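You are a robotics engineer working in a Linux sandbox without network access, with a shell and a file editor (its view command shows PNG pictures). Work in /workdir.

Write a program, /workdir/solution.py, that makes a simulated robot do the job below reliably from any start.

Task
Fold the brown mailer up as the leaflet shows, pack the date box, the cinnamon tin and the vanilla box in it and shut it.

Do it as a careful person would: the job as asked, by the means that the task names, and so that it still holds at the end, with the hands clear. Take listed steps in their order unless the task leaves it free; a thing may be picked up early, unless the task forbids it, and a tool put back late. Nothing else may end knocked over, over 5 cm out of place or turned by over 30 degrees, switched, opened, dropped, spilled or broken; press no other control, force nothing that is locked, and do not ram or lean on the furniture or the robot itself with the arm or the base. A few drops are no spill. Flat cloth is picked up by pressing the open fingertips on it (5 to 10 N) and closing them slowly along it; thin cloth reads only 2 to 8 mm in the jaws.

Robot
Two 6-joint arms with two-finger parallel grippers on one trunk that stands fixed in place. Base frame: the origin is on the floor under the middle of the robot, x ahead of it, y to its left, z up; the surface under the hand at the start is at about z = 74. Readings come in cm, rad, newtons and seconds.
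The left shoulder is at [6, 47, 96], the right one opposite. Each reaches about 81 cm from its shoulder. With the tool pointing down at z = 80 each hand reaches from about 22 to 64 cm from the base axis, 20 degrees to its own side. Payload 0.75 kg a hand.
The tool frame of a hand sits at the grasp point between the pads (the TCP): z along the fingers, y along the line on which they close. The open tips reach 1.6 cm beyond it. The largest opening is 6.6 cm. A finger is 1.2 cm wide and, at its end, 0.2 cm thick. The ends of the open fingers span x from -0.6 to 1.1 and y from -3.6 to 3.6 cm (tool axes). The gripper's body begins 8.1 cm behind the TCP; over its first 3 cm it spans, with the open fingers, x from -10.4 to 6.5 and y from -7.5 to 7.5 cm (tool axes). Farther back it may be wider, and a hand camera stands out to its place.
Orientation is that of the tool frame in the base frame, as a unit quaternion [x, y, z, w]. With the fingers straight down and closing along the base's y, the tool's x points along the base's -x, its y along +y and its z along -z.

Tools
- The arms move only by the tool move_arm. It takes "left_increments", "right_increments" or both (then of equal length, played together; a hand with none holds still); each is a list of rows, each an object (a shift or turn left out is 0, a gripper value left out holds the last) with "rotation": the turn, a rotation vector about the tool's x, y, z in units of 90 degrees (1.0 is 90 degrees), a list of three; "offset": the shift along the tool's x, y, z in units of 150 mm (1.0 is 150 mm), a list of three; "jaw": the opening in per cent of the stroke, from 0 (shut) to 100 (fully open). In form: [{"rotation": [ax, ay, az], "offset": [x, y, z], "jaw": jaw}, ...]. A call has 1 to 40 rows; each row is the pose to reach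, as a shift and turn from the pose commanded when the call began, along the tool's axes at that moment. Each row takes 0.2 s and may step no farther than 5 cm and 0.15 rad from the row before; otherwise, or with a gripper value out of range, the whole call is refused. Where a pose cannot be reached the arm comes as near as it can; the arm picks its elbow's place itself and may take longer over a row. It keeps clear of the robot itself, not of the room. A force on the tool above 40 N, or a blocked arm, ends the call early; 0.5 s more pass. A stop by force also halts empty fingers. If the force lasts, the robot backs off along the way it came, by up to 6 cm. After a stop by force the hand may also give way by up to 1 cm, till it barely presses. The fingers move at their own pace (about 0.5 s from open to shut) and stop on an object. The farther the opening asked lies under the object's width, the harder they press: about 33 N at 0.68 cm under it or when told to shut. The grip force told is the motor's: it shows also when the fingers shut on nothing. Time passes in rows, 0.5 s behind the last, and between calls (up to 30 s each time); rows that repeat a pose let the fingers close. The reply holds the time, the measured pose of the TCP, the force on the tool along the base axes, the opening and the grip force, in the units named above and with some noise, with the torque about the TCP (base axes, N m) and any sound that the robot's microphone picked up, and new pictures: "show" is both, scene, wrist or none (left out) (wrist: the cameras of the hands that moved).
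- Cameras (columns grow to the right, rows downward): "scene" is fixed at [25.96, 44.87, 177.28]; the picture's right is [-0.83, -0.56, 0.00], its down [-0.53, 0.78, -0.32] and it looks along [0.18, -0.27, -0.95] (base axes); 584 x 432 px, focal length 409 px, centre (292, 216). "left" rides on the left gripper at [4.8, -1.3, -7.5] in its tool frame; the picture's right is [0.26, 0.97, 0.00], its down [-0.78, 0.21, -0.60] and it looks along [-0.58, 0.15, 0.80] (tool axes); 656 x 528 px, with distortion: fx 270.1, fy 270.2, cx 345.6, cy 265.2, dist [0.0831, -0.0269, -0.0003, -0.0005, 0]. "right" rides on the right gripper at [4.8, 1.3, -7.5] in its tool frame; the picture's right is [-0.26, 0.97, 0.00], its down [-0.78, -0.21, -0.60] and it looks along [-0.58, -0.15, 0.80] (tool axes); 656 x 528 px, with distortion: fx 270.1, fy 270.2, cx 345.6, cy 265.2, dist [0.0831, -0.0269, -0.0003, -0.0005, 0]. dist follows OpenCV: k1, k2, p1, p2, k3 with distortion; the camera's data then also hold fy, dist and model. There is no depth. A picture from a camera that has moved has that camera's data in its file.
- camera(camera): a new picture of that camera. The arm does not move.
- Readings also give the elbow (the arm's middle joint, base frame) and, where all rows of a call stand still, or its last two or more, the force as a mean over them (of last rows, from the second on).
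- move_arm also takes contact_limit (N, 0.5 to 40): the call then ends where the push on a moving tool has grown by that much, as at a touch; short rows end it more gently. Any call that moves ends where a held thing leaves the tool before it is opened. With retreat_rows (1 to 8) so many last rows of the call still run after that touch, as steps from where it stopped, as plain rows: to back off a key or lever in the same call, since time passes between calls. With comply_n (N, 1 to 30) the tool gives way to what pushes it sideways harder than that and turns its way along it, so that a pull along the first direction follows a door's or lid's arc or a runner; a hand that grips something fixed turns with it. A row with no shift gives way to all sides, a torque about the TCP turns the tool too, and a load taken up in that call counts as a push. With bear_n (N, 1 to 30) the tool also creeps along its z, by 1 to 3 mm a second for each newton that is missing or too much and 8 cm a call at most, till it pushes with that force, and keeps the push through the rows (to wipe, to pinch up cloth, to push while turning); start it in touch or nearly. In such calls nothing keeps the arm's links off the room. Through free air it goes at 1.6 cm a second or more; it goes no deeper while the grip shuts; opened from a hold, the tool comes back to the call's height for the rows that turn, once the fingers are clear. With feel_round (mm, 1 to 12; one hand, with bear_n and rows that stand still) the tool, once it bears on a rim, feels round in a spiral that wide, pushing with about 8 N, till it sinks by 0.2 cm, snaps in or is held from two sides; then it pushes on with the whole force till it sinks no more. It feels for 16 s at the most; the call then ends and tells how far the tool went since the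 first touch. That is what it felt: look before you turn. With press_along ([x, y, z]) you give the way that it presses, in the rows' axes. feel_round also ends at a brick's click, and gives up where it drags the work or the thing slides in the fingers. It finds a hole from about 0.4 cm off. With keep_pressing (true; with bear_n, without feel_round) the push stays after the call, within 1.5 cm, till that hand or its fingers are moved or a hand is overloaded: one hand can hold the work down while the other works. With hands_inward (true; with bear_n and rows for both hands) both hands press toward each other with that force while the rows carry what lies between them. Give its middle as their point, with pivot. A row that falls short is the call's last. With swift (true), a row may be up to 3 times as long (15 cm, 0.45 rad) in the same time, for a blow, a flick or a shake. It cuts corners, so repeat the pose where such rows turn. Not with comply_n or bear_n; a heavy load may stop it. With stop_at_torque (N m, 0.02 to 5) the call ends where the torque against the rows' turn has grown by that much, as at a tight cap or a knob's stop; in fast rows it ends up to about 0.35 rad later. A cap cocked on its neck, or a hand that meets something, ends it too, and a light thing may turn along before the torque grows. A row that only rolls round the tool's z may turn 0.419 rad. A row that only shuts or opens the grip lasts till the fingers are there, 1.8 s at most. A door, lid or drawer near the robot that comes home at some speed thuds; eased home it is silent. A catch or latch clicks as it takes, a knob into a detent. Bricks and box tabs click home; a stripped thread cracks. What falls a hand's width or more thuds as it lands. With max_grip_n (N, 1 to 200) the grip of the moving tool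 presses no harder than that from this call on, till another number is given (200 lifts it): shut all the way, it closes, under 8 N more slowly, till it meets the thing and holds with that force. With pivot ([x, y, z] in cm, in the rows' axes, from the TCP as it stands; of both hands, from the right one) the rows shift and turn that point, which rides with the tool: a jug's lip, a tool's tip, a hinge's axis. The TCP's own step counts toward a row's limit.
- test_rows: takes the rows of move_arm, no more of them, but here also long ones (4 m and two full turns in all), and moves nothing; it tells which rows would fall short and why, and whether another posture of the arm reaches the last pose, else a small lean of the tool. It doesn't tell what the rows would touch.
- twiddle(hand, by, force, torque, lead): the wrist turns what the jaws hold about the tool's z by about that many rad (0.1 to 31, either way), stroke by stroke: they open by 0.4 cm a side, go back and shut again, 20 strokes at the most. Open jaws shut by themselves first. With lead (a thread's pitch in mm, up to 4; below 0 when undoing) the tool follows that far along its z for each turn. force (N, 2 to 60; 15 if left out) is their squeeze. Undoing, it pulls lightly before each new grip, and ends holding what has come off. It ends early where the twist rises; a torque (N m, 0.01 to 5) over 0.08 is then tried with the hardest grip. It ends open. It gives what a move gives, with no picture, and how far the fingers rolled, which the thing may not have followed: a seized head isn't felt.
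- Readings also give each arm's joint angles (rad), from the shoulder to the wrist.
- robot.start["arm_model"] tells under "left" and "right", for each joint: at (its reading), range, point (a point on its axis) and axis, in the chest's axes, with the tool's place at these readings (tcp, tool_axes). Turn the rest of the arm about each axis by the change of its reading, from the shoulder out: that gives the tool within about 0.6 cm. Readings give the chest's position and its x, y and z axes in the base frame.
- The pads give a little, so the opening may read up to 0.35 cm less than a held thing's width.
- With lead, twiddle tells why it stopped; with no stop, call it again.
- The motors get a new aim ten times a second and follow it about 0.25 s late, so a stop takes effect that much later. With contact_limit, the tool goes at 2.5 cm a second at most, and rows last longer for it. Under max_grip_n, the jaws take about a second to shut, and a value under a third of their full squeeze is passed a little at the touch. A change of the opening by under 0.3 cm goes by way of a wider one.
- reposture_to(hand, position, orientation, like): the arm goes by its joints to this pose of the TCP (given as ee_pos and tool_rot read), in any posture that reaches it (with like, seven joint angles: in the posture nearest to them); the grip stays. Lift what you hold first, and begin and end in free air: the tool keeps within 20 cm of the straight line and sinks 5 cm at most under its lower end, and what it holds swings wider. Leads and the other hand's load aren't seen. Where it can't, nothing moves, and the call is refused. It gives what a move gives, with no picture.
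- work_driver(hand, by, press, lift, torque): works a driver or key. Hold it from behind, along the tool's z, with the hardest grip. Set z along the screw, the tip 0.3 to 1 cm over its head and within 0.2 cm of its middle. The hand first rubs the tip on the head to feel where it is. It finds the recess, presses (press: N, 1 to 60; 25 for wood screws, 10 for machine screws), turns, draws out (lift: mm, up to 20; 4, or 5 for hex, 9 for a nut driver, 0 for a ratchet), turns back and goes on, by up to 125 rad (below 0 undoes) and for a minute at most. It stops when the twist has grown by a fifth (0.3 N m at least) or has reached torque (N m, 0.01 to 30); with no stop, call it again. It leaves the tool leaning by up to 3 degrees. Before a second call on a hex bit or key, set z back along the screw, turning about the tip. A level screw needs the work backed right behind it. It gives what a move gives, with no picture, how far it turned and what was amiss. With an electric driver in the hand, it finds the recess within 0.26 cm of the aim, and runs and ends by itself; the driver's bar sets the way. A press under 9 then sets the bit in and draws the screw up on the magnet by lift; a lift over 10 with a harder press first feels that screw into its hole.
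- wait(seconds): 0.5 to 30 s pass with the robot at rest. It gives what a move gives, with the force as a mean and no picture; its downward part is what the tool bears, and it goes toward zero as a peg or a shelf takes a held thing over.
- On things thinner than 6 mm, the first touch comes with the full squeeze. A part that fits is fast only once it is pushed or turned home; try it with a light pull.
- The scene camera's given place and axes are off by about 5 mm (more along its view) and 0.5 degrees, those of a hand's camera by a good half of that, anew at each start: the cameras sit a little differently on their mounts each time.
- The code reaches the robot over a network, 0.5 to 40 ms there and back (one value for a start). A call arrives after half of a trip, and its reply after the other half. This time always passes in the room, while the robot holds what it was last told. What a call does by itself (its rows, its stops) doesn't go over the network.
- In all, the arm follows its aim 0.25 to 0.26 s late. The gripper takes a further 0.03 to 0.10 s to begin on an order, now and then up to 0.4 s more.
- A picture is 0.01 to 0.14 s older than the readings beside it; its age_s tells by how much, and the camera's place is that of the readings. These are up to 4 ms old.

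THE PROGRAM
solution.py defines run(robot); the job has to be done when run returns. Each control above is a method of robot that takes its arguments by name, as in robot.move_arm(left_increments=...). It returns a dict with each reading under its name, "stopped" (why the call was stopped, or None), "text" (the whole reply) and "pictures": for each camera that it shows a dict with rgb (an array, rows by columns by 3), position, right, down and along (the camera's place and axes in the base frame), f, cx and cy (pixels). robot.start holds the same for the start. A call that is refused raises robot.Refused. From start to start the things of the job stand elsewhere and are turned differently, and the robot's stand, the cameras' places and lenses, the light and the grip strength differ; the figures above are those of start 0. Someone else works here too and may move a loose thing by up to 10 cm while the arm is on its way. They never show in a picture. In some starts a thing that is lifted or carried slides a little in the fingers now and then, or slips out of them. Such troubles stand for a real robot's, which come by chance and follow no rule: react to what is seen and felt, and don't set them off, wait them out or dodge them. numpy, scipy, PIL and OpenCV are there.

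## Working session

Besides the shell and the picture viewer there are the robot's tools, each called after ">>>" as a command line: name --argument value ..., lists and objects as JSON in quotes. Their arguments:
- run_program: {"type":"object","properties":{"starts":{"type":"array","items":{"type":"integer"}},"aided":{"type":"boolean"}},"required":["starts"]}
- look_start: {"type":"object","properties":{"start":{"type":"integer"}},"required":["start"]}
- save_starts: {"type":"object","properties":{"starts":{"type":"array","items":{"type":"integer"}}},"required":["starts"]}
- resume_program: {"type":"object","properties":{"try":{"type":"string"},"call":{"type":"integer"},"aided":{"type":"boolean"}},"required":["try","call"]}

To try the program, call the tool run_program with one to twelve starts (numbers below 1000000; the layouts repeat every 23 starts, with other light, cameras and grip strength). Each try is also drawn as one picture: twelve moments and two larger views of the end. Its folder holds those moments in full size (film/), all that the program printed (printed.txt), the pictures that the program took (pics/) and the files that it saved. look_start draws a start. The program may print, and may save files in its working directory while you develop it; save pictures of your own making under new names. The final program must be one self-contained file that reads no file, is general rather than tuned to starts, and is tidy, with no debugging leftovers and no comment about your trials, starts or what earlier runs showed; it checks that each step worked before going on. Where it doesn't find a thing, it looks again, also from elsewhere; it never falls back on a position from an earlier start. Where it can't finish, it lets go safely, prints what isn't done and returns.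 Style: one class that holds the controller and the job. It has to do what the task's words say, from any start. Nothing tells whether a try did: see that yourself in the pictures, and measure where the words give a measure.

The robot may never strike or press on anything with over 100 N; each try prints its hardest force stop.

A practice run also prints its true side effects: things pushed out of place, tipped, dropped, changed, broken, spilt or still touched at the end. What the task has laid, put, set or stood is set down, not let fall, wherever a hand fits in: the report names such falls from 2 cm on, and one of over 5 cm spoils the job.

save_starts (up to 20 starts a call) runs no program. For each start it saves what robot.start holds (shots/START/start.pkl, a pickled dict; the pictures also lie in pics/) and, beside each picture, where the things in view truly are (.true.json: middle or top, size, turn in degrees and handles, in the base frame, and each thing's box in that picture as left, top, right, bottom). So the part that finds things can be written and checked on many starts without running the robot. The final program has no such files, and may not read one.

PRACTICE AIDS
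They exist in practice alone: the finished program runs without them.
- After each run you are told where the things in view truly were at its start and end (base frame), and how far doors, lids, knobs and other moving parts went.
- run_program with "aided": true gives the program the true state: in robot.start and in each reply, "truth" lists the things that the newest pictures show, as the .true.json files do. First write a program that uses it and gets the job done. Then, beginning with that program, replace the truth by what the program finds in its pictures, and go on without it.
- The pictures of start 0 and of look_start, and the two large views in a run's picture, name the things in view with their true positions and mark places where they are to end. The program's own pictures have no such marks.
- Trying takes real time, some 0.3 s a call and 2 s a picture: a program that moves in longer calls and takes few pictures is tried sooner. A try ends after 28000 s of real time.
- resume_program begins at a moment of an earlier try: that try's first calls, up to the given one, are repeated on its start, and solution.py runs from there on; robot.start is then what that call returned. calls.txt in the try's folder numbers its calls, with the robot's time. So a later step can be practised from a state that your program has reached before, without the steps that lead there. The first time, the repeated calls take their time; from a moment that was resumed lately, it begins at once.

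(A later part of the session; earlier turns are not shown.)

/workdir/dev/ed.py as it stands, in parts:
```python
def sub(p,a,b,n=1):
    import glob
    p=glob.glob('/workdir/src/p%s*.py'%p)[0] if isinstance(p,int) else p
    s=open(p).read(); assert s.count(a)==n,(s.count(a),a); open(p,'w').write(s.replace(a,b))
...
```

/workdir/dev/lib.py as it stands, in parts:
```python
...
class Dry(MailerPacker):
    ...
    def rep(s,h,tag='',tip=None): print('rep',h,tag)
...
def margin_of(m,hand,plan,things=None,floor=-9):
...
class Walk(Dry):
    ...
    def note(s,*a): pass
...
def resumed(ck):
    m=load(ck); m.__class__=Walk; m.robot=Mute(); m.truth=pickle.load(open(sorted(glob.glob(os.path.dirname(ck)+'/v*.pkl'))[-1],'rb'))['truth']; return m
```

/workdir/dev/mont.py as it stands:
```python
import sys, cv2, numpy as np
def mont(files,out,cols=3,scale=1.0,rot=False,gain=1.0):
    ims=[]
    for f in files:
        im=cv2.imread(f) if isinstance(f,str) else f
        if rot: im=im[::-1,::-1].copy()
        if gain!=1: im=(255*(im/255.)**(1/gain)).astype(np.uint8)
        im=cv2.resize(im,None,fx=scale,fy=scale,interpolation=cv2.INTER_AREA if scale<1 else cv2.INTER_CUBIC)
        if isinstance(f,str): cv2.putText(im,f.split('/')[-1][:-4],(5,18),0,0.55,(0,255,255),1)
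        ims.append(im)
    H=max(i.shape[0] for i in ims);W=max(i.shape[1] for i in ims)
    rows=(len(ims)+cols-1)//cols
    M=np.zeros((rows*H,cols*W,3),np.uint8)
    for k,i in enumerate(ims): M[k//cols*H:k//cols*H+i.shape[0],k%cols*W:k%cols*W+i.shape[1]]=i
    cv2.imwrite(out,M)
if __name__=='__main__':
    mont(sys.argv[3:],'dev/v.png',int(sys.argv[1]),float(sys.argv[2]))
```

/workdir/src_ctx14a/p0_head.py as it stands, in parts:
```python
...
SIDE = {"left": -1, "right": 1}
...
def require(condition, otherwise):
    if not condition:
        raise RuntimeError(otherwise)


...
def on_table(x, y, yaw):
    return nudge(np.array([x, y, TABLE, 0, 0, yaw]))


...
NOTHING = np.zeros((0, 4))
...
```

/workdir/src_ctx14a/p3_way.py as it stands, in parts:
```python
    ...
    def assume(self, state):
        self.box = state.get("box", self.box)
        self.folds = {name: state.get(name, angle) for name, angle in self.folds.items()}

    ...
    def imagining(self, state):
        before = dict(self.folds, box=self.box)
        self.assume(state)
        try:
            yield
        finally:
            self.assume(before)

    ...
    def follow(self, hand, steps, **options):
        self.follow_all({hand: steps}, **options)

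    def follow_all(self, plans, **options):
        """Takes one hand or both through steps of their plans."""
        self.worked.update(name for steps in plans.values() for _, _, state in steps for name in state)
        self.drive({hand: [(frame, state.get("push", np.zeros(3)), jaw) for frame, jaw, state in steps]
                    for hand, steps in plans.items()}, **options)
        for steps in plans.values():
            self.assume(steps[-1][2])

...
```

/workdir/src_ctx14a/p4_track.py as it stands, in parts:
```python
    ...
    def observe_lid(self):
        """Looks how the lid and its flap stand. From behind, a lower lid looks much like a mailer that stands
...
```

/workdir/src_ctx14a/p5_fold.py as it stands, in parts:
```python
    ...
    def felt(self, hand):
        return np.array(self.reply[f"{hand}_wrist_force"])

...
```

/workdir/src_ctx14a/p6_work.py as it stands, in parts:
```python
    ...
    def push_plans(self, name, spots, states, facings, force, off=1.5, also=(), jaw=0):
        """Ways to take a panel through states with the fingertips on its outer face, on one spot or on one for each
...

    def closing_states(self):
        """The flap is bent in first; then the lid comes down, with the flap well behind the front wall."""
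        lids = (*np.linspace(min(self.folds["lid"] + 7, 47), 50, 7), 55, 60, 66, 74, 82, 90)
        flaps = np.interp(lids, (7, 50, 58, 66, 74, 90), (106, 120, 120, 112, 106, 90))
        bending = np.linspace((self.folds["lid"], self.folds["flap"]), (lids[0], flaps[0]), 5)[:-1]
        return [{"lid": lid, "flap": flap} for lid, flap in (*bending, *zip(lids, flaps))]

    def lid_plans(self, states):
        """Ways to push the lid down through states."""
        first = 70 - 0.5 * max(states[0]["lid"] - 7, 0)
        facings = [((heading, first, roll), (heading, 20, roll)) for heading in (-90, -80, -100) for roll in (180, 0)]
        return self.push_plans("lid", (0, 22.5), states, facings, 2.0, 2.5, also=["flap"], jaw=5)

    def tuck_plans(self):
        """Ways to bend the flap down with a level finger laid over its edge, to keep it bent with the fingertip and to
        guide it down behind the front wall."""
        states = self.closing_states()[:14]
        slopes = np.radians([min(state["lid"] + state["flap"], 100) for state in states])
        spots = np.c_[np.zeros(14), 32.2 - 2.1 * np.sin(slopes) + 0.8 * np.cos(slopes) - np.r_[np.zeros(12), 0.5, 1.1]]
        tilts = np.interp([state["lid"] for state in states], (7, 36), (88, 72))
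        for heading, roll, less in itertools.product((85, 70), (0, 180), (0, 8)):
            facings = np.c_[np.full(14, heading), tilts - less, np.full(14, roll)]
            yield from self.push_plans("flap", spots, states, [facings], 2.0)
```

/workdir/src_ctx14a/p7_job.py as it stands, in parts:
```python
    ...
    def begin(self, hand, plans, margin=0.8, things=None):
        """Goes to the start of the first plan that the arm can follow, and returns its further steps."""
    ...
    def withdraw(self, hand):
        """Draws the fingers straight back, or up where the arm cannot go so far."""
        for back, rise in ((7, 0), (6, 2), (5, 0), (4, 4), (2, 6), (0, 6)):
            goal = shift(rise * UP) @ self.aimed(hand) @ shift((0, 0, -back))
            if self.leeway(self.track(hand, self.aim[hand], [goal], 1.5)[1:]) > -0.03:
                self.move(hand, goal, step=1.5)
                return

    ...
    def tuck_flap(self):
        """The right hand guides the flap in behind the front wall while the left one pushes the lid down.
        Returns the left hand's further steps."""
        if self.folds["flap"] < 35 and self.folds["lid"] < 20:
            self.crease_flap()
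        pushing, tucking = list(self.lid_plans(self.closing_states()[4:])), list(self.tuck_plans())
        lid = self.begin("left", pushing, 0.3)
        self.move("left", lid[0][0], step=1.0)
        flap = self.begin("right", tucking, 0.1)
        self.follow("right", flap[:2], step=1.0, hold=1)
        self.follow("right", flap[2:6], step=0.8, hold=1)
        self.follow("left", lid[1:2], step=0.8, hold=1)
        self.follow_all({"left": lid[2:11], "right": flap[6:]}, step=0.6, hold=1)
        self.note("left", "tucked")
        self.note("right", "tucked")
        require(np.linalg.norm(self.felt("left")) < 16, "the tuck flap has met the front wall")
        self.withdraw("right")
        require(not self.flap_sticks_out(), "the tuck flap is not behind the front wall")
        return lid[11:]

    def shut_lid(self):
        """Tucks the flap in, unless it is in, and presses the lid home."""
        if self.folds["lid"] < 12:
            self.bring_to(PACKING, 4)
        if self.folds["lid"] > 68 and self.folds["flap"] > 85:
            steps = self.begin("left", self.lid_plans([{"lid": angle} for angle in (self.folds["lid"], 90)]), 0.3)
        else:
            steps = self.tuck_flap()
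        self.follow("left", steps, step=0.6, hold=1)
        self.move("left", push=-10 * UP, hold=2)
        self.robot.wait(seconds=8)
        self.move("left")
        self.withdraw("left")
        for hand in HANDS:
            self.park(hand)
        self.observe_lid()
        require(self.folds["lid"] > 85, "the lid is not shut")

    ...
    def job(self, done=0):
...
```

```bash
cd /workdir; cat src/p5_fold.py; cat dev/lib.py dev/w.py dev/ed.py dev/t30.py; for r in 065 066 067 068; do echo == $r; grep -v "^==" runs/${r}_start28/log.txt | cut -c1-170 | tail -22; done
```

```text
    # ---------------------------------------------------------------------------------------- holding down

    def felt(self, hand):
        return np.array(self.reply[f"{hand}_wrist_force"])

    def bear(self, hand, force):
        """Presses down until the tool feels this force."""
        for _ in range(12):
            missing = force - self.felt(hand)[2]
            if abs(missing) < 1 + force / 10:
                return
            self.move(hand, push=self.push[hand] - np.clip(0.6 * missing, -10, 6) * UP, hold=1)

    def touch_down(self, hand, plan, force):
        """Lowers the fingertips along a plan's first steps on to what lies there, and presses on it."""
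        self.move(hand, jaw=STROKE)
        self.travel(hand, plan["chain"][0])
        self.confirm()
        self.move(hand, plan["path"][1])
        self.move(hand, shift(0.05 * UP) @ plan["path"][2], step=0.5, hold=1)
        self.bear(hand, force)

    def give_way(self, hand, tip=TIP):
        """Takes the place where a fingertip has got to as the aim."""
        gap = place(self.here(hand), tip) - place(self.aimed(hand), tip)
        self.steer(hand, self.track(hand, self.aim[hand], [shift(gap) @ self.aimed(hand)])[-1], False)

    def lift_off(self, hand):
        """Takes the pressing fingertips off."""
        self.move(hand)
        self.move(hand, shift(6 * UP) @ self.aimed(hand))

    def lies_flat(self, name):
        return name is None or abs(self.folds[name]) < 12 and self.lies_flat(PANELS[name][0])

    def press_plans(self, hand, spots, tilts=(0, 9, 18, 27, 36, 45)):
        """Ways to set the open fingertips on spots (u, v) of panels that lie flat, the most upright first."""
        for tilt, spot, swerve, roll in itertools.product(tilts, spots, (0, 20, -20, 40, -40), (0, 180)):
            point = place(self.box, (*spot, CARD))
            heading, corner = self.bearing(hand, point) + swerve, TIP + (0.5 - roll / 180, 0, 0)
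            yield {"steps": [(tool(point + height * UP, heading, tilt, roll, corner), STROKE, {}) for height in (6, 1, 0)],
                   "touch": [name for name in PANELS if self.lies_flat(name)]}

    def drag_plans(self, states):
        """Ways to slide the mailer through states with the left fingertips pressed on it. It turns the better the
        longer their way is."""
        spots = [spot for name, spot in PRESS_SPOTS.items() if self.lies_flat(name)]
        spots.sort(key=lambda spot: -np.linalg.norm((states[-1]["box"] - self.box) @ (*spot, 0, 1)))
        for spot in spots:
            for plan in self.press_plans("left", [spot], (36, 27, 45, 18, 9)):
                grip = np.linalg.inv(self.box) @ plan["steps"][-1][0]
                yield dict(plan, steps=plan["steps"] + [(state["box"] @ grip, STROKE, state) for state in states])

    def swept(self, hand, plan):
        """All the room that a hand and the mailer take up during a plan."""
        parts = [part for q, (_, jaw, _) in zip(plan["chain"], plan["steps"]) for part in self.arm_points(hand, q, jaw)]
        return np.vstack(parts + [self.card_points(state, self.moved_by(state)) for _, _, state in plan["steps"]])

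    @staticmethod
    def moved_by(state):
        """The panels that move with these creases."""
        names = []
        for name, (parent, *_) in PANELS.items():
            if name in state or parent in names:
                names.append(name)
        return names

    # ---------------------------------------------------------------------------------------- ploughing

    def plough_plans(self, name, contacts):
        """Ways to lift a flat panel by pushing the rear fingertip against its edge: friction carries it.
        A contact is a point of the edge and the heading of the push, both on the blank."""
        for (u, v, heading), tilt, roll in itertools.product(contacts, (15, 5), (90, -90)):
            tip, along = TIP - (0, np.sign(roll) * STROKE / 2, 0), about_z(np.radians(heading))[:, 0]
            facing = self.box @ tool((0, 0, 0), heading, tilt, roll)
            states = [{name: angle} for angle in (0, 0, 0, *range(0, 43, 7))]
            points = [place(self.box, (u, v, height) - 0.7 * along) for height in (4.5, 0.9, 0.05)]
            points += [place(self.panel(name, state), (u, v, 0.1)) for state in states[3:]]
            yield {"steps": [(pose(facing[:3, :3], point) @ shift(-tip), STROKE, state)
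                             for point, state in zip(points, states)],
                   "touch": [name], "tip": tip, "spots": list(self.spots_along((u, v), along[:2])),
                   "ways": [self.panel(name, state)[:3, :3] @ along for state in states[3:]]}

    def spots_along(self, start, way):
        """Spots well inside flat panels on a line over the blank, the farthest first."""
        flat = [np.float32(PANELS[name][3]) for name in PANELS if self.lies_flat(name)]
        for distance in range(48, 17, -3):
            spot = start + distance * way
            if all(any(cv2.pointPolygonTest(shape, tuple(spot + gap), True) > -0.4 for shape in flat)
                   for gap in ((0, 0), (3, 0), (0, 3), (-3, 0), (0, -3))):
                yield spot

    def plough(self, hand, plan, force):
        """Follows a plough plan while the other hand holds the blank. Returns the angle that the panel will keep."""
        path, tip, ways = plan["path"], plan["tip"], plan["ways"]
        self.touch_down(hand, plan, 4)
        down, angle = self.push[hand][2] + 2, 0.0
        for _ in range(8):
            self.give_way(hand, tip)
            self.move(hand, push=7 * ways[0] + down * UP, hold=1)
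            if (place(self.here(hand), tip) - place(path[3], tip)) @ ways[0] > 1.8:
                self.move(hand, shift(-2 * ways[0] + UP / 2) @ path[2], step=1.5)
                return RAISED_EAR
            if -self.felt(hand) @ ways[0] > max(self.felt(hand)[2], 0) + 3.5:
                break
            down += np.clip(0.5 * (self.felt(hand)[2] - 2), -1.5, 5)
        push = force
        self.move(hand, push=push * ways[0] + (down + 1) * UP, hold=1)
        self.give_way(hand, tip)
        offset = shift(place(self.aimed(hand), tip) - place(path[3], tip))
        for waypoint, way in zip(path[4:], ways[1:]):
            push = min(push + 0.6 * (force + self.felt(hand) @ way), force + 8)
            self.move(hand, offset @ waypoint, push=push * way, step=0.3)
            if -self.felt(hand) @ way < 6:
                break
            angle = np.degrees(np.arcsin(np.clip((place(self.here(hand), tip)[2] - TABLE) / 5.75, 0, 1))) - 19
        else:
            self.move(hand, push=(0, 0, 0), step=1.0)
        self.move(hand, shift(-2.5 * ways[0] + UP) @ self.aimed(hand), step=1.5)
        return angle

    # ------------------------------------------------------------------------------ scooping and pinching

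    @staticmethod
    def pinch_pose(point, heading, roll):
        """The tool's pose on the blank's drawing when it pinches the card with its fingertips at a point."""
        return tool((*point, CARD / 2), heading, 90, roll)

    def scoop_steps(self, name, pinch, depth, state):
        """Slips the lower finger under a panel's raised edge and lifts the panel till it lies along the finger."""
        under = self.panel(name, state) @ shift((STROKE - CARD) / 2 * UP) @ pinch
        tip = TIP - (0, np.sign(under[2, 1]) * STROKE / 2, 0)
        edge = place(self.panel(name) @ pinch, TIP - (0, 0, depth))
        edge[2] = max(edge[2] - 1.45, TABLE + 0.45)
        inward = unit(under[:3, 2] * (1, 1, 0))
        points = [edge - 3.5 * inward + 5 * UP, edge - 1.8 * inward, edge + 0.9 * inward]
        return [(pose(under[:3, :3], point) @ shift(-tip), STROKE, {}) for point in points] + [(under, STROKE, state)]

    def held_steps(self, name, pinch, states):
        return [(self.panel(name, state) @ pinch, 0, state) for state in states]

    def ear_plans(self, then=()):
        """Ways to scoop up the left back ear and to pinch it, and then to take it through states."""
        for angle, entry, skew in itertools.product((45, 55), (10, 0, -15, -30), (33, 27)):
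            first = self.pinch_pose((-15.75, 10.2 + entry / 25) + 2.9 * about_z(np.radians(-entry))[:2, 0], -entry, -90)
            pinch = self.pinch_pose((-12.6, 11.1), -skew, -90)
            steps = self.scoop_steps(EAR, first, 2.9, {EAR: angle}) + self.scoop_steps(EAR, pinch, 2.9, {EAR: angle})[-1:]
            yield {"steps": steps + self.held_steps(EAR, pinch, [{EAR: angle}]), "touch": [EAR, "back"],
                   "later": [self.panel(EAR, state) @ pinch for state in then]}

    def scoop_plan(self, then=()):
        with self.imagining({EAR: max(self.folds[EAR], 17 * self.lies_flat("back"))}):
            return self.feasible("left", self.ear_plans(then), 0.6)

    def plan_ear(self, scooping):
        """Plans for holding the blank down and for lifting its left back ear, to go with a plan for scooping it."""
        contacts = [(-15.75, 11.7, -heading) for heading in (18, 26, 34, 42)] + [(-14.6, 12.4, -58), (-15.75, 9.2, 0)]
        scoop = self.swept("left", scooping)
        with self.imagining({EAR: 0, "back": 0}):
            for plough in self.vetted("left", self.plough_plans(EAR, contacts), self.clutter):
                room = np.vstack([self.clutter, scoop, self.swept("left", plough)])
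                for holding in self.vetted("right", self.press_plans("right", plough["spots"]), room, 1.2):
                    return holding, plough
        return None
import sys,pickle,json,glob,time,os
import numpy as np
np.set_printoptions(precision=2,suppress=True,linewidth=200)
SRC=''.join(open(f).read() for f in sorted(glob.glob('/workdir/src/p[0-8]*.py')))
exec(compile(SRC,'src','exec'))
sys.path.insert(0,'/workdir/dev')
from mont import mont
class Fake:
    def __init__(s,i):
        s.start=pickle.load(open(f'/workdir/shots/{i}/start.pkl','rb')); s.pics=dict(s.start['pictures'])
        s.truth={t['name']:t for c in ('left','right','scene') for t in json.load(open(glob.glob(f'/workdir/shots/{i}/pics/*{c}.true.json')[0]))['things']}
    def camera(s,camera): return {'pictures':{camera:s.pics[camera]}}
def yaw_of(T): return np.degrees(np.arctan2(T[1,0],T[0,0]))

def load(ck,view=None):
    n,d=pickle.load(open(ck,'rb')); m=MailerPacker.__new__(MailerPacker); d.pop('pinch',None); m.__dict__.update(d)
    if view:
        v=pickle.load(open(view,'rb')); m.aim=dict(v['aim']); m.jaw=dict(v['jaw']); m.box=v['box']; m.folds=dict(v['folds'])
    return m
def why(m,hand,plans,things=None,n=12):
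    things=m.surroundings(hand) if things is None else things
    k=0
    for plan in plans:
        path,jaws,states=zip(*plan['steps']); touch=plan.get('touch',()); rest=[x for x in PANELS if x not in touch]
        for q in ([plan['from']] if 'from' in plan else m.postures(hand,path[0])):
            ch=m.track(hand,q,path,99,9)[1:]; lw=m.leeway(ch)
            if lw<0.03:
                if lw>-0.6: L=np.minimum(ch-LOW,HIGH-ch); i,j=np.unravel_index(L.argmin(),L.shape); print('  lee %.2f step %d joint %d swing %.2f'%(lw,i,j,np.abs(np.diff(ch,axis=0)).max(initial=0)))
                continue
            c=[m.clearance(hand,q,j,np.vstack([things,m.card_points(f,rest)]),m.card_points(f,touch)) for q,j,f in zip(ch,jaws,states)]
            print('z',path[-1][:3,2],'lee %.2f'%lw,'clear',np.round(c,1)); k+=1
        if k>=n: break
def layout(i):
    f=Fake(i); m=MailerPacker(f); t=f.truth; b=t.get('brown mailer') or t.get('brown mailer inside')
    m.box=on_table(*b['centre'][:2],np.radians(b['yaw'])); b=t.get('goods board')
    if b is None:
        c=t['cinnamon tin']; b=dict(centre=c['centre'],yaw=c['yaw'])
    g=np.array([(x,y,z) for x in np.linspace(-9.5,9.5,11) for y in np.linspace(-12.5,12.5,13) for z in (0.15,1.6) if z>1 or abs(x)>9 or abs(y)>12]+[(x,y,3.2) for x in np.linspace(-6,6,7) for y in np.linspace(-10.5,10.5,11)])
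    m.clutter=balls(place(on_table(*b['centre'][:2],np.radians(b['yaw'])),g)); m.fixtures=pickle.load(open('/workdir/dev/fix.pkl','rb'))[i]; m.clutter=np.vstack([m.clutter,m.fixtures]); return m
def where(B): return '(%.0f %.0f %.0f)'%(*B[:2,3],yaw_of(B))
def showlog(run,ck,a,b,tip=TIP,hand=None,box=None):
    m=load(ck); B=np.linalg.inv(m.box if box is None else box)
    for n,h,sent,q,w,way,push,aim in pickle.load(open(run+'/log.pkl','rb')):
        if a<=n<=b and hand in (None,h):
            T=B@m.forward(h,q+m.zero[h]); A=B@m.forward(h,aim+m.zero[h])
            print(n,h[0],'tip',place(T,tip),'aim',place(A,tip),'F',(B[:3,:3]@w[:3]).round(1),'push',(B[:3,:3]@push).round(1),'y',T[:3,1].round(1))
class Dry(MailerPacker):
    """offline stand-in: plays nothing, the arm is where it is aimed"""
    def play(s,orders,options):
        for h in orders: s.sent[h]=orders[h][-1][0]
    def swing(s,h,g): s.aim[h]=g; s.sent[h]=s.forward(h,g)
    def joints(s,h): return s.aim[h] if hasattr(s,'aim') else MailerPacker.joints(s,h)
    def rep(s,h,tag='',tip=None): print('rep',h,tag)
    def see(s,tag='',cam=''): pass
    def observe(s,tag='',cam=''): print('observe',tag)
    def ck(s,n): print('ck',n)
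    note=rep
class Mute:
    Refused=KeyError
    def wait(s,**k): pass
def dry(exp,ck,view=None,prep=None):
    m=load(ck,view); m.__class__=Dry; m.robot=Mute(); g=dict(globals()); exec(open(exp).read(),g)
    if prep: prep(m)
    g['experiment'](m); return m
def culprit(m,hand,plan,things=None):
    """nearest thing per step"""
    things=m.surroundings(hand) if things is None else things
    path,jaws,states=zip(*plan['steps']); touch=plan.get('touch',())
    ch=max((m.track(hand,q,path,99,9)[1:] for q in m.postures(hand,path[0])),key=m.leeway); out=[]
    for q,j,s in zip(ch,jaws,states):
        c={n:(m.clearance(hand,q,j,NOTHING,m.card_points(s,[n])) if n in touch else m.clearance(hand,q,j,m.card_points(s,[n]),balls(np.array([[500,0,0]])))) for n in PANELS}
        c['things']=m.clearance(hand,q,j,things,balls(np.array([[500,0,0]]))); c['none']=m.clearance(hand,q,j,NOTHING,balls(np.array([[500,0,0]])))-1e-6
        n=min(c,key=c.get); out.append('%s %.1f'%(n.replace('left ','L').replace('right ','R'),c[n]))
    return 'lee %.2f '%m.leeway(ch)+' | '.join(out)
def margin_of(m,hand,plan,things=None,floor=-9):
    things=m.surroundings(hand) if things is None else things
    path,jaws,states=zip(*plan['steps']); touch=plan.get('touch',()); rest=[x for x in PANELS if x not in touch]
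    ch=max((m.track(hand,q,path,99,9)[1:] for q in m.postures(hand,path[0])),key=m.leeway); lw=m.leeway(ch)
    if lw<0.03: return -9,lw
    w=9
    for q,j,f in list(zip(ch,jaws,states))[::-1]:
        w=min(w,m.clearance(hand,q,j,np.vstack([things,m.card_points(f,rest)]),m.card_points(f,touch)))
        if w<floor: break
    return w,lw
Dry.ang=lambda s,*a:''
Dry.heard=lambda s,x:2
def truth_of(v): return pickle.load(open(v,'rb'))['truth']

class Walk(Dry):
    """offline walk through the whole job"""
    def observe(s,*a,**k):
        if not k.get('aloft'): s.box=on_table(*footing(s.box))
    def confirm(s): pass
    def observe_lid(s): pass
    def flap_sticks_out(s): return False
    def note(s,*a): pass
    def bear(s,*a): pass
    def plough(s,h,plan,f): s.aim[h]=plan['chain'][-1]; s.sent[h]=s.forward(h,s.aim[h]); s.move(h,shift(-2.5*plan['ways'][0]+UP)@s.aimed(h)); return 3.6
    def grip(s,h,n): s.held[h]=n
    def fit_good(s,n,f,sp): s.reply=dict(s.reply,right_width=GOODS[n][1]); return f
    def find_goods(s):
        for n in GOODS:
            t=s.truth[n]; s.goods[n]=shift((0,0,t['foot_top_z'][0]-TABLE))@on_table(*t['centre'][:2],np.radians(t['yaw']))
def walker(i):
    m=layout(i); m.truth=Fake(i).truth; m.__class__=Walk; m.robot=Mute()
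    for h in HANDS: m.park(h)
    return m
def walk(i,upto=99,m=None,start=1):
    import traceback
    m=m or walker(i); o='%2d %s'%(i,where(m.box))
    for k,(name,f) in list(enumerate(m.stages()))[start:upto]:
        t0=time.time()
        try: f(); o+=' | %s %.0fs'%(where(m.box) if k in(1,2,3,6) else k,time.time()-t0)
        except Exception as e:
            tb=traceback.extract_tb(sys.exc_info()[2]); o+=' FAIL %s: %r at %s'%(name,e,'>'.join('%s:%d'%(t.name,t.lineno) for t in tb[1:] if t.name!='<lambda>')); break
    print(o,flush=True); return m
def resumed(ck):
    m=load(ck); m.__class__=Walk; m.robot=Mute(); m.truth=pickle.load(open(sorted(glob.glob(os.path.dirname(ck)+'/v*.pkl'))[-1],'rb'))['truth']; return m
from lib import *
from multiprocessing import Pool
def f(i): walk(i,int(sys.argv[2]) if len(sys.argv)>2 else 99)
if __name__=='__main__':
    with Pool(2) as p: p.map(f,eval(sys.argv[1]),1)
def sub(p,a,b,n=1):
    import glob
    p=glob.glob('/workdir/src/p%s*.py'%p)[0] if isinstance(p,int) else p
    s=open(p).read(); assert s.count(a)==n,(s.count(a),a); open(p,'w').write(s.replace(a,b))
def rep(p,a,b,new):
    """replace from marker a up to marker b (None = end)"""
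    import glob
    p=glob.glob('/workdir/src/p%s*.py'%p)[0] if isinstance(p,int) else p
    s=open(p).read(); i=s.index(a); j=s.index(b,i+1) if b else len(s); open(p,'w').write(s[:i]+new+s[j:])
from lib import *
import cv2
def get(run,n):
    d=pickle.load(open(f'{run}/v{n:03d}.pkl','rb')); v=d['view']; m=load(sorted(glob.glob(run+'/ck_*.pkl'))[0])
    v['log']=np.log(cv2.GaussianBlur(v['rgb'].astype(np.float32),(0,0),0.7)+4); m.box=d['box']; m.folds=dict(d['folds']); m.held=d['held']
    return m,v,d
if __name__=='__main__':
  R='../runs/067_start28'
  for n,dv0,lids,flaps in ((444,0.6,range(-4,9,1),range(36,56,2)),(476,2.4,range(15,42,2),range(56,90,3)),(511,-0.1,range(48,70,2),range(28,52,3))):
    m,v,d=get(R,n); cu=m.cues(v); res=[]; t0=time.time()
    for dv in np.arange(-0.6,3.1,0.2) if n==476 else np.arange(-1,1.3,0.15):
        b=m.box@shift((0,dv,0))
        res.append(max((m.likeness(v,cu,b,dict(m.folds,lid=l,flap=f)),round(dv,2),l,f) for l in lids for f in flaps))
    print(n,'true dv',dv0,' '.join('%.2f:%d(%d,%d)'%(r[1],r[0],r[2],r[3]) for r in res),time.time()-t0)
== 065
   [446] begin (32.7 12.2 -5) moved [0. 0. 0.] [0. 0. 0.] 
   [452] begin (32.7 12.2 -5) moved [0.1 0.  0. ] [0. 0. 0.] 
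   [454] t=790.9 peek laid flap=46 Lwing=90 back=91 front=89 lid[ 0.1  5.6 13.4] flap[ 0.1  2.9 21.6]
   [457] t=794.1 peek bent flap=100 lid=8 Rwing=87 back=91 front=89 Lwing=90 lid[ 0.2  5.  13.4] flap[ 0.2  1.  18.2]
   [459] 28 109 l tip [ 0.1  2.1 15.3] err [ 0.1  0.1 -0.2] F [-0.1  1.9 -3.1] w 4.99
   [459]  r tip [-0.  -2.9 14.7] err [-0.   0.  -0.1] F [ 2.   1.2 -0.1] w 0.01
   [461] t=798.3 peek  flap=112 lid=26 Lwing=90 Rwing=87 front=89 back=91 lid[ 0.1  3.2 12.8] flap[ 0.2 -1.7 15.6]
   [462] 43 111 l tip [ 0.1  0.3 14.3] err [0.1 0.1 0.1] F [-2.1  3.7  1.8] w 5.01
   [462]  r tip [ 0.1 -4.2 12.1] err [ 0.1 -0.  -0.1] F [-0.5 -2.4  2.1] w 0.01
   [464] t=800.3 peek  flap=113 lid=40 front=89 Lwing=90 Rwing=88 back=91 lid[ 0.2  2.  12. ] flap[ 0.2 -3.4 13.5]
   [465] 50 112 l tip [ 0.1 -0.5 13.5] err [0.1 0.1 0. ] F [-2.9  4.8  2. ] w 5.01
   [465]  r tip [ 0.  -4.5 10.9] err [0.  0.  0.1] F [ 0.9 -1.4  2.4] w 0.01
   [467] t=801.8 peek  flap=114 lid=47 front=89 Lwing=90 Rwing=88 back=91 lid[ 0.1  1.4 11.5] flap[ 0.2 -4.  12.3]
   [468] 55 112 l tip [ 0.1 -1.  12.9] err [0.1 0.1 0.1] F [-2.4  2.6  2.6] w 5.01
   [468]  r tip [ 0.  -4.9  9.9] err [ 0. -0.  0.] F [ 0.1 -2.5  1.6] w 0.01
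   [470] t=803.0 peek  flap=114 lid=52 front=89 Lwing=90 Rwing=88 back=91 lid[ 0.2  1.1 11. ] flap[ 0.2 -4.4 11.4]
   [471] 60 110 l tip [ 0.1 -1.4 12.3] err [0.1 0.1 0.1] F [-3.6  3.9  3.9] w 4.99
   [471]  r tip [-0.  -5.2  9.1] err [-0.  -0.2 -0.3] F [ 0.1 -1.6  0.1] w 0.01
   [473] t=804.2 peek  flap=111 lid=57 front=89 Lwing=90 Rwing=89 back=91 lid[ 0.2  0.8 10.6] flap[ 0.2 -4.9 10.6]
   [474] 66 108 l tip [ 0.2 -2.  11.5] err [0.2 0.  0.2] F [-2.6  5.2  4.1] w 4.99
   [474]  r tip [ 0.  -5.6  8.5] err [ 0.  -0.2 -0.4] F [-0.4 -2.7 -0.1] w 0.01
   [476] t=805.4 peek  flap=108 lid=63 front=89 Lwing=90 Rwing=89 back=91 floor[ 0.3 -0.1  0.1] lid[ 0.2  0.5 10.1] flap[ 0.3 -5.3  9.4]
== 066
   [427] begin (32.6 10.7 -5) moved [-0.3 -0.1  0. ] [0. 0. 0.] 
   [440] crease_flap (32.7 11.8 -5) moved [-0.2  1.   0. ] [0. 0. 0.] lid=1 flap=38
   [444] begin (32.7 11.8 -5) moved [0. 0. 0.] [0. 0. 0.]   ERR [-0.1 -0.3  0. ] [0. 0. 0.] flap 45 not 38
   [449] begin (32.7 11.8 -5) moved [0. 0. 0.] [0. 0. 0.]   ERR [-0.1 -0.3  0. ] [0. 0. 0.] flap 45 not 38
   [453] 50 117 l tip [ 0.1 -0.4 13.4] err [ 0.1  0.2 -0.1] F [-3.9  4.8  1.7] w 4.98
   [453]  r tip [ 0.1 -4.3 10.7] err [ 0.1 -0.1 -0. ] F [ 0.3 -2.2  1.7] w 0.01
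   [455] t=799.4 peek  lid=49 back=91 flap=112 front=89 Lwing=90 Rwing=88 lid[ 0.2  1.7 11.3] flap[ 0.2 -3.8 11.9]
   [456] 55 117 l tip [ 0.1 -0.9 12.8] err [ 0.1  0.2 -0. ] F [-1.6  4.3  1.8] w 4.99
   [456]  r tip [ 0.  -4.5  9.7] err [ 0.  -0.  -0.1] F [-0.4 -2.2  1.7] w 0.01
   [458] t=800.6 peek  flap=112 lid=54 front=89 Lwing=90 Rwing=89 back=91 lid[ 0.2  1.4 10.9] flap[ 0.2 -4.2 11. ]
   [469] recover (33.1 13.8 -5) moved [0.2 2.  0. ] [0. 0. 0.] lid=32 flap=64 Lwing=90 Rwing=81
   [471] t=816.4 peek   
!! [471] t=816 the lid shut: the left hand cannot get to its work (shut_lid>bring_to>hold_front>pinch>begin)
   [478] recover (33.0 13.8 -5) moved [-0.1  0.   0. ] [0. 0. 0.] lid=32 flap=64 Lwing=89 Rwing=81
!! [479] t=827 the lid shut: the left hand cannot get to its work (shut_lid>bring_to>hold_front>pinch>begin)
   [486] recover (33.0 13.8 -5) moved [0. 0. 0.] [0. 0. 0.] lid=32 flap=64 Lwing=89 Rwing=81
!! [487] t=837 the lid shut: the left hand cannot get to its work (shut_lid>bring_to>hold_front>pinch>begin)
   [494] recover (33.0 13.8 -5) moved [0. 0. 0.] [0. 0. 0.] lid=32 flap=64 Lwing=89 Rwing=81
!! [495] t=847 the lid shut: the left hand cannot get to its work (shut_lid>bring_to>hold_front>pinch>begin)
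   [502] recover (33.0 13.8 -5) moved [0. 0. 0.] [0. 0. 0.] lid=32 flap=64 Lwing=89 Rwing=81
!! [503] t=857 the lid shut: the left hand cannot get to its work (shut_lid>bring_to>hold_front>pinch>begin)
== 067
!! [534] t=928 the lid shut: the lid is not shut (shut_lid)
   [541] recover (33.2 16.6 -4) moved [0.  3.3 0. ] [0. 0. 0.] lid=65 flap=27 Lwing=89 Rwing=85
   [546] begin (33.2 16.6 -4) moved [0. 0. 0.] [0. 0. 0.]   ERR [0.  0.1 0. ] [0. 0. 0.] lid 57 not 65 flap 36 not 27
   [552] begin (33.2 16.5 -4) moved [ 0.  -0.1  0. ] [0. 0. 0.]   ERR [0.1 0.  0. ] [0. 0. 0.] lid 57 not 65 flap 36 not 27
   [556] tucked l tip [-0.  -2.  11.3] err [-0.  0. -0.] F [-2.4  1.1  0.3] w 4.96
   [556] tucked r tip [-0.4 -4.9  9.1] err [-0.4  0.3  0.3] F [-0.5  0.3  0.3] w 0.01
   [568] shut_lid (33.2 12.8 -5) moved [ 0.3 -3.8  0. ] [ 0.  0. -1.] lid=70 flap=79
!! [568] t=986 the lid shut: the lid is not shut (shut_lid)
   [575] recover (33.2 12.8 -5) moved [0. 0. 0.] [0. 0. 0.] lid=70 flap=80 Lwing=89 Rwing=84
   [580] begin (33.2 12.8 -6) moved [0. 0. 0.] [ 0.  0. -1.]   ERR [ 0.4 -6.2 -0.1] [0. 0. 0.] lid 56 not 70 flap 22 not 80 Rwing 89 not 84
   [586] begin (33.2 12.8 -5) moved [0. 0. 0.] [0. 0. 0.]   ERR [ 0.4 -6.2 -0.1] [0. 0. 0.] lid 56 not 70 flap 22 not 80 Rwing 89 not 84
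   [590] tucked l tip [ 0.  -2.  11.3] err [ 0. -0. -0.] F [-2.4  2.9  2.1] w 4.98
   [590] tucked r tip [-0.4 -5.   8.9] err [-0.4  0.2  0. ] F [-0.3  1.   0.4] w 0.01
   [603] shut_lid (33.2 13.0 -6) moved [0.  0.2 0. ] [0. 0. 0.] lid=67 flap=87
!! [603] t=1044 the lid shut: the lid is not shut (shut_lid)
   [610] recover (33.1 13.0 -6) moved [-0.1  0.   0. ] [0. 0. 0.] lid=67 flap=87 Lwing=89 Rwing=75
   [615] begin (33.1 13.0 -6) moved [0. 0. 0.] [0. 0. 0.]   ERR [ 0.3 -6.2  0. ] [0. 0. 0.] lid 57 not 67 flap 34 not 87 Rwing 89 not 75
   [621] begin (33.1 13.0 -6) moved [0. 0. 0.] [0. 0. 0.]   ERR [ 0.3 -6.2  0. ] [0. 0. 0.] lid 57 not 67 flap 34 not 87 Rwing 89 not 75
   [625] tucked l tip [ 0.1 -2.  11.3] err [ 0.1 -0.   0. ] F [-2.4  2.1  1.6] w 5.0
   [625] tucked r tip [-0.4 -5.   9. ] err [-0.4  0.2  0.1] F [1.  0.9 1.6] w 0.01
   [638] shut_lid (33.4 16.6 -6) moved [-0.1  3.5  0. ] [0. 0. 0.] lid=67 flap=62
!! [638] t=1102 the lid shut: the lid is not shut (shut_lid)
== 068
   [427] begin (32.6 10.7 -5) moved [-0.3 -0.1  0. ] [0. 0. 0.] 
   [440] observe_lid (32.7 11.6 -5) moved [-0.2  0.8  0. ] [0. 0. 0.] lid=0 flap=40
   [440] lid scan (32.7 11.6 -5) lid=0 flap=40 {'lid': 1.3, 'flap': None} 
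   [444] begin (32.7 11.6 -5) moved [0. 0. 0.] [0. 0. 0.]   ERR [-0.2 -0.4  0. ] [0. 0. 0.] flap 45 not 40
   [450] begin (32.7 11.6 -5) moved [0. 0. 0.] [0. 0. 0.]   ERR [-0.2 -0.4  0. ] [0. 0. 0.] flap 45 not 40
   [454] 50 120 l tip [ 0.1 -0.4 13.3] err [ 0.1  0.2 -0.1] F [-2.   4.8  1.4] w 4.98
   [454]  r tip [ 0.  -4.  10.7] err [ 0. -0.  0.] F [-0.7 -2.4  1.6] w 0.01
   [456] t=802.7 peek  lid=50 back=91 flap=114 front=89 Lwing=90 Rwing=88 lid[ 0.2  1.8 11.3] flap[ 0.2 -3.7 11.9]
   [457] 55 120 l tip [ 0.2 -0.9 12.9] err [0.2 0.3 0.1] F [-2.1  3.1  2. ] w 4.98
   [457]  r tip [ 0.  -4.3  9.7] err [ 0.  -0.  -0.1] F [-0.1 -2.9  2.6] w 0.01
   [459] t=803.9 peek  flap=114 lid=54 front=89 Lwing=90 Rwing=89 back=91 lid[ 0.1  1.5 10.9] flap[ 0.1 -4.  11. ]
   [470] recover (32.6 9.8 -4) moved [ 0.1 -1.7  0. ] [0. 0. 1.] lid=19 flap=86 Lwing=88 Rwing=85
   [471] observe_lid (32.9 12.3 -4) moved [0.1 2.4 0. ] [0. 0. 0.] lid=35 flap=66
   [471] lid scan (32.9 12.3 -4) lid=35 flap=67 {'lid': None, 'flap': None} 
   [473] t=819.8 peek   
   [477] begin (32.9 12.3 -4) moved [0. 0. 0.] [0. 0. 0.] 
   [482] begin (32.9 12.3 -4) moved [0. 0. 0.] [0. 0. 0.] 
   [486] tucked l tip [ 0.  -2.  11.4] err [0.  0.1 0.1] F [-2.2  3.6  2.1] w 4.98
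   [486] tucked r tip [-0.2 -5.   8.9] err [-0.2  0.1  0. ] F [0.5 0.3 1. ] w 0.01
   [500] observe_lid (33.1 14.3 -4) moved [0.1 2.  0. ] [ 0.  0. -1.] lid=56 flap=43
   [500] lid scan (33.1 14.3 -4) lid=54 flap=45 {'lid': None, 'flap': None} 
!! [500] t=874 the lid shut: the lid is not shut (shut_lid)
```

```bash
cd /workdir/dev; cat > /tmp/e.py <<'EOF'
from ed import *
rep(6,'    def closing_states(self):','    def lid_plans','''    def closing_states(self):
        """The lid is pushed a little and the flap is bent in; then the lid comes down, with the flap well behind the
        front wall. A lid that has been down before is pushed farther, or it would not back the flap."""
        lids = (*np.linspace(np.interp(self.folds["lid"], (0, 25, 35), (7, 40, 49)), 50, 7), 55, 60, 66, 74, 82, 90)
        flaps = np.interp(lids, (7, 50, 58, 66, 74, 90), (106, 124, 124, 114, 106, 90))
        bending = np.linspace((lids[0], self.folds["flap"]), (lids[0], flaps[0]), 5)[:-1]
        return [{"lid": lid, "flap": flap} for lid, flap in (*bending, *zip(lids, flaps))]

''')
rep(7,'        pushing, tucking = list(','    def shut_lid','''        states = self.closing_states()
        lid = self.begin("left", self.lid_plans(states[4:]), 0.3)
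        self.follow("left", [lid[0], (*lid[1][:2], states[0])], step=0.8)
        flap = self.begin("right", self.tuck_plans(states[:14]), 0.1)
        self.follow("right", flap[:2], step=1.0, hold=1)
        self.follow("right", flap[2:6], step=0.8, hold=1)
        self.follow_all({"left": lid[2:11], "right": flap[6:]}, step=0.6, hold=1)
        self.note("left", "tucked")
        self.note("right", "tucked")
        require(np.linalg.norm(self.felt("left")) < 16, "the tuck flap has met the front wall")
        self.withdraw("right")
        with self.imagining({}):
            self.observe_lid()
            require(self.folds["lid"] + self.folds["flap"] > 145, "the tuck flap has sprung out before the front wall")
        return lid[11:]

''')
sub(6,'    def tuck_plans(self):','    def tuck_plans(self, states):')
sub(6,'        states = self.closing_states()[:14]\n','')
rep(4,'    def flap_sticks_out','    # -------------------------------------------------------------------------------------- ','') if False else None
s=open('/workdir/src/p4_track.py').read(); i=s.index('    def flap_sticks_out'); j=s.index('    # ----',i); open('/workdir/src/p4_track.py','w').write(s[:i]+s[j:])
EOF
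PYTHONPATH=. python3 /tmp/e.py; sed -i 's/    def flap_sticks_out(s): return False//' lib.py
cat > e34.py <<'EOF'
def experiment(m):
    m.job(9); m.peek('end',('scene',))
MAXFAIL=2
EOF
cat > /tmp/t.py <<'EOF'
from lib import *
m=resumed('../runs/063_start28/ck_s9.pkl'); t=time.time(); m.shut_lid(); print(m.folds['lid'],time.time()-t)
for lid,flap in ((20,60),(35,66),(45,70)):
    m=resumed('../runs/063_start28/ck_s9.pkl'); m.assume({'lid':lid,'flap':flap}); m.shut_lid(); print(m.folds['lid'],time.time()-t)
EOF
OMP_NUM_THREADS=1 PYTHONPATH=. python3 /tmp/t.py; cd ..; python3 dev/build.py dev/e34.py runs/063_start28/ck_s9.pkl
```

```text
resume: try runs/063_start28 call 421Traceback (most recent call last):
  File "/tmp/t.py", line 1, in <module>
    from lib import *
  File "/workdir/dev/lib.py", line 5, in <module>
    exec(compile(SRC,'src','exec'))
    ~~~~^^^^^^^^^^^^^^^^^^^^^^^^^^^
  File "src", line 11, in <module>
    s.truth={t['name']:t for c in ('left','right','scene') for t in json.load(open(glob.glob(f'/workdir/shots/{i}/pics/*{c}.true.json')[0]))['things']}
    ^^
ModuleNotFoundError: No module named 'cv2'
```

```bash
cd /workdir/runs; for s in 23 26 28 50; do echo == $s; grep -v "^==\|touch_down\| begin " 063_start$s/log.txt | cut -c1-170 | sed -n '/raise_front/,$p' | head -14; ls 063_start$s | grep ck_ | tr '\n' ' '; done
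```

```text
== 23
   [145] raise_front (38.1 27.3 -98) moved [-0.4  0.3  0. ] [0. 0. 0.] back=70 Lbackear=8 Rbackear=-12  ERR [ 0.   0.  -0.6] [5. 0. 0.] front 84 not 91
   [147] hold_front (37.6 27.3 -97) moved [ 0.1 -0.5  0. ] [0. 0. 1.] back=75  ERR [ 0.  -0.1 -0.1] [0. 0. 0.] Rbackear -18 not -12
   [150] hold_front (36.9 28.6 -103) moved [0.3 0.5 0. ] [ 0.  0. -1.]   ERR [ 0.  -0.2 -0.1] [0. 0. 0.] Rbackear -18 not -12
   [159] fold_ear (37.1 28.6 -103) moved [-0.1  0.1  0. ] [ 0.  0. -1.] Lbackear=90 Lwing=4  ERR [ 0.  -0.2 -0.1] [0. 0. 0.] Rbackear -18 not -12
   [171] fold_ear (37.1 28.5 -103) moved [0.1 0.1 0. ] [0. 0. 0.] Lfrontear=94 Lwing=4  ERR [ 0.1 -0.1  0. ] [0. 0. 0.] Rbackear -18 not -12
   [173] raise_flap (36.8 28.9 -103) moved [-0.3 -0.5  0. ] [2. 1. 0.]   ERR [-0.2  0.1 -0.7] [5. 0. 0.] front 75 not 82 Rbackear -17 not -12
   [184] raise_flap (37.0 28.3 -105) moved [ 0.2 -0.1  0. ] [ 0.  0. -1.] back=87 Louter=43  ERR [ 0.  -0.1 -0.1] [0. 0. 0.] Rbackear -18 not -12
   [194] heard: click, click
   [195] rolled: clicks 2 l tip [-10.1  -1.4   3.6] err [-0.   0.1 -0. ] F [ 2.   3.7 -1.2] w 0.82
   [200] roll_side (36.8 28.4 -104) moved [ 0.  -0.2  0. ] [0. 0. 1.] Louter=90 Ltop=77 Linner=101  ERR [ 0.1 -0.2 -0.1] [0. 0. 0.] Rbackear -18 not -12
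!! [200] t=346 the right wall locked: the left hand cannot get to its work (lock_side>bring_to>pinch>begin)
   [204] recover (36.8 28.4 -104) moved [0.  0.1 0. ] [0. 0. 0.] front=89 back=86 Rbackear=-15
!! [204] t=351 the right wall locked: the left hand cannot get to its work (lock_side>bring_to>pinch>begin)
   [208] recover (36.8 28.4 -104) moved [0. 0. 0.] [0. 0. 0.] front=89 back=86 Rbackear=-17
ck_f200.pkl ck_f204.pkl ck_f208.pkl ck_f212.pkl ck_f216.pkl ck_s1.pkl ck_s2.pkl ck_s3.pkl == 26
   [156] raise_front (37.5 22.5 -94) moved [-0.3  0.1  0. ] [0. 0. 1.] back=72 Lbackear=4 Rbackear=-15  ERR [-0.1  0.  -0.4] [3. 0. 0.] front 86 not 91
   [158] hold_front (37.4 22.4 -94) moved [ 0.1 -0.1  0. ] [0. 0. 0.] 
   [161] hold_front (37.9 21.3 -96) moved [ 0.3 -0.6  0. ] [0. 0. 0.] 
   [174] fold_ear (38.6 20.7 -99) moved [0.5 0.7 0. ] [ 0.  0. -3.] back=88 Lbackear=76 Lwing=62
!! [174] t=274 the left wall locked: the left hand cannot get to its work (lock_side>fold_ear>begin)
   [178] recover (38.6 20.8 -99) moved [-0.1  0.   0. ] [0. 0. 0.] front=89 back=93 Lbackear=75 Rbackear=-17
   [180] hold_front (38.6 20.8 -99) moved [0. 0. 0.] [0. 0. 0.] 
!! [180] t=283 the left wall locked: the mailer has no clear way (lock_side>carry)
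   [184] recover (38.5 20.9 -98) moved [-0.1 -0.1  0. ] [0. 0. 1.] front=89 back=93 Lbackear=74 Rbackear=-19
   [186] hold_front (38.5 20.9 -98) moved [0. 0. 0.] [0. 0. 0.] 
!! [186] t=317 the left wall locked: the mailer has no clear way (lock_side>carry)
   [190] recover (38.5 20.9 -98) moved [0. 0. 0.] [0. 0. 0.] front=89 back=93 Lbackear=74 Rbackear=-16
   [192] hold_front (38.5 20.8 -98) moved [0. 0. 0.] [0. 0. 0.] 
!! [192] t=343 the left wall locked: the mailer has no clear way (lock_side>carry)
ck_f174.pkl ck_f180.pkl ck_f186.pkl ck_f192.pkl ck_f198.pkl ck_s1.pkl ck_s2.pkl == 28
   [157] raise_front (37.8 22.1 -97) moved [0.2 0.3 0. ] [0. 0. 1.] back=75 Lbackear=8 Rbackear=-14  ERR [-0.1  0.1 -0.2] [2. 0. 0.] Rfrontear -6 not 0 Router 6 not 0
   [159] hold_front (37.8 22.1 -97) moved [0. 0. 0.] [0. 0. 0.]   ERR [-0.1  0.  -0.1] [0. 0. 1.] Rfrontear -6 not 0 Rbackear -20 not -14 Router 5 not 0
   [162] hold_front (38.5 27.0 -92) moved [0. 0. 0.] [ 0.  0. -2.]   ERR [-0.2 -0.1 -0.1] [0. 0. 0.] Rbackear -20 not -14
   [172] fold_ear (38.5 27.0 -92) moved [0. 0. 0.] [0. 0. 0.] back=82 Lbackear=90 Lwing=5  ERR [-0.2 -0.1  0. ] [0. 0. 0.] Rbackear -20 not -14
   [186] fold_ear (38.5 26.8 -92) moved [0.2 0.  0. ] [0. 0. 0.] Lfrontear=96 Lwing=5  ERR [-0.1 -0.1  0. ] [0. 0. 0.] Rbackear -20 not -14
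   [188] raise_flap (38.5 26.7 -92) moved [ 0.2 -0.1 -0.4] [4. 0. 0.]   ERR [ 0.1  0.4 -0.9] [ 6. -1.  0.] front 77 not 83
   [199] raise_flap (38.6 26.7 -92) moved [0.2 0.1 0. ] [0. 0. 0.] Louter=44  ERR [-0.2 -0.1 -0.1] [0. 0. 0.] Rbackear -20 not -14
   [209] heard: click, click
   [210] rolled: clicks 2 l tip [-9.9 -1.3  3.7] err [0.2 0.2 0.1] F [ 2.2  3.7 -0.4] w 0.8
   [216] roll_side (38.6 26.7 -91) moved [0. 0. 0.] [0. 0. 0.] Louter=90 Ltop=76 Linner=96  ERR [-0.1 -0.1 -0.1] [0. 0. 0.] Lfrontear 90 not 96 Rbackear -20 not -14
   [236] bring_to (35.0 18.1 64) moved [0.1 0.1 0. ] [0. 0. 0.] front=84 back=86 Rfrontear=-1 Rbackear=-19
   [244] hold_front (35.0 18.1 64) moved [0. 0. 0.] [0. 0. 0.] 
   [252] fold_ear (35.0 18.1 64) moved [0. 0. 0.] [0. 0. 0.] Rbackear=93 Rwing=-1
   [261] fold_ear (35.0 18.1 64) moved [0. 0. 0.] [0. 0. 0.] Rfrontear=91 Rwing=-1
ck_f467.pkl ck_f475.pkl ck_f483.pkl ck_f491.pkl ck_f499.pkl ck_s1.pkl ck_s2.pkl ck_s3.pkl ck_s4.pkl ck_s5.pkl ck_s6.pkl ck_s7.pkl ck_s8.pkl ck_s9.pkl == 50
   [154] raise_front (37.8 19.3 -93) moved [-0.3  0.1  0. ] [0. 0. 0.] back=71 Lbackear=6 Rbackear=-14  ERR [ 0.   0.  -0.4] [3. 0. 0.] front 85 not 91
   [156] hold_front (37.7 19.0 -93) moved [ 0.2 -0.2  0. ] [0. 0. 0.] back=75
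   [159] hold_front (38.6 19.7 -96) moved [0.3 0.1 0. ] [0. 0. 0.] 
   [171] fold_ear (38.7 19.3 -97) moved [0.3 0.1 0. ] [ 0.  0. -1.] Lbackear=81 Lwing=18  ERR [ 0.1 -0.1 -0.1] [ 0. -1.  0.] Rbackear -18 not -14
   [183] fold_ear (38.6 19.5 -96) moved [-0.1 -0.1  0. ] [0. 0. 1.] Lfrontear=93 Lwing=20  ERR [ 0.   0.  -0.1] [0. 0. 0.] Rbackear -18 not -14
   [185] raise_flap (38.4 20.0 -96) moved [-0.5 -0.4  0.1] [1. 2. 0.]   ERR [-0.1  0.3 -0.6] [4. 0. 0.] front 76 not 82
   [196] raise_flap (38.3 19.4 -96) moved [ 0.1 -0.2  0. ] [0. 0. 0.] back=77 Louter=44  ERR [ 0.1 -0.1  0. ] [0. 0. 0.] Rbackear -18 not -14
   [206] right_back (38.2 19.7 -96) moved [-0.3 -0.1  0. ] [0. 0. 1.] back=93  ERR [ 0.  -0.1 -0.1] [0. 0. 0.] Lbackear 88 not 81 Rbackear -18 not -14
   [222] rolled: clicks 0 l tip [-9.8 -1.   4.2] err [0.2 0.5 0.6] F [1.5 3.3 7.4] w 0.81
   [228] roll_side (38.4 19.5 -96) moved [0.1 0.2 0. ] [ 0.  0. -1.] back=80 Louter=51 Ltop=81 Linner=23  ERR [ 0.1 -0.1 -0.1] [0. 0. 0.] Linner 74 not 23 Rbackear -18 no
!! [228] t=392 the left wall locked: the left wall is not locked (lock_side>roll_side)
   [232] recover (38.4 19.5 -96) moved [0.1 0.  0. ] [0. 0. 0.] front=89 back=80 Lfrontear=95 Lbackear=98 Louter=50 Ltop=81 Linner=21 Rbackear=-17  ERR [ 0.2 -0.1 -0.1] [
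   [234] hold_front (38.4 19.5 -96) moved [0. 0. 0.] [0. 0. 0.]   ERR [ 0.2 -0.1 -0.1] [0. 0. 0.] Lfrontear 90 not 95 Linner 74 not 21
   [244] right_back (38.3 19.5 -96) moved [ 0.  -0.1  0. ] [0. 0. 0.] back=87  ERR [ 0.3 -0.1 -0.1] [0. 0. 0.] Lfrontear 90 not 95 Linner 80 not 21
ck_f228.pkl ck_f270.pkl ck_f310.pkl ck_f332.pkl ck_f343.pkl ck_s1.pkl ck_s2.pkl 
```

```bash
cd /workdir/dev; cp /tmp/t.py t.py; OMP_NUM_THREADS=1 python3 t.py
cat > s1.py <<'EOF'
from lib import *
from multiprocessing import Pool
m=resumed('../runs/063_start26/ck_s2.pkl'); m.clutter=NOTHING
m.assume({'front':90,'back':80,'left back ear':6,'right back ear':-15,'left wing':4})
spots=[(37.9,21.3,-96),(38.5,27,-92),(36.9,28.6,-103),(38.6,19,-96),(40,24,-98)]
def plans(m,side,wall,first,last,t0,t1,roll,v,b0):
    ear,sign=f"{side} {wall} ear",1
    inward,toward=90+90*SIDE[side],-SIDE[side]*sign
    facings=[((inward-toward*first,t0,roll),(inward+toward*last,t1,roll))]
    states=[{ear:a} for a in np.linspace(m.folds[ear],149,9)]
    return list(m.push_plans(ear,(14.6*SIDE[side],v),states,facings,2.0))[0]
def f(a):
    out=[]
    for sp in spots:
        m.box=on_table(*sp[:2],np.radians(sp[2])); m.folds['back']=84
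        p=plans(m,'left','back',*a,84); w=9
        for b in (92,76):
            q=dict(p,steps=[(fr,j,dict(s,back=b)) for fr,j,s in p['steps']])
            mm,lw=margin_of(m,'left',q,NOTHING,-1.5); w=min(w,mm)
            if w<-1.5: break
        out.append(w)
        if len(out)==2 and max(out)<-1: return -9,a,out
    return min(out),a,out
if __name__=='__main__':
    A=[(fi,la,t0,t1,r,v) for fi in (15,5,-5,-15) for la in (20,30,45) for t0,t1 in ((50,50),(60,60),(40,40),(65,45),(70,55)) for r in (180,90,-90,0,135) for v in (10.2,)]
    with Pool(2) as p: R=p.map(f,A,4)
    R.sort(key=lambda r:-r[0])
    for r in R[:30]: print(r[1],np.round(r[2],1))
    print([ (r[1],np.round(r[2],1)) for r in R if r[1][:4] in ((5,30,50,50),(15,30,50,50),(-5,30,50,50))])
EOF
OMP_NUM_THREADS=1 nohup python3 s1.py > s1.out 2>&1 &
```

```text
90 1.3179428577423096
90 2.034684658050537
90 2.8911750316619873
90 3.7988016605377197
```

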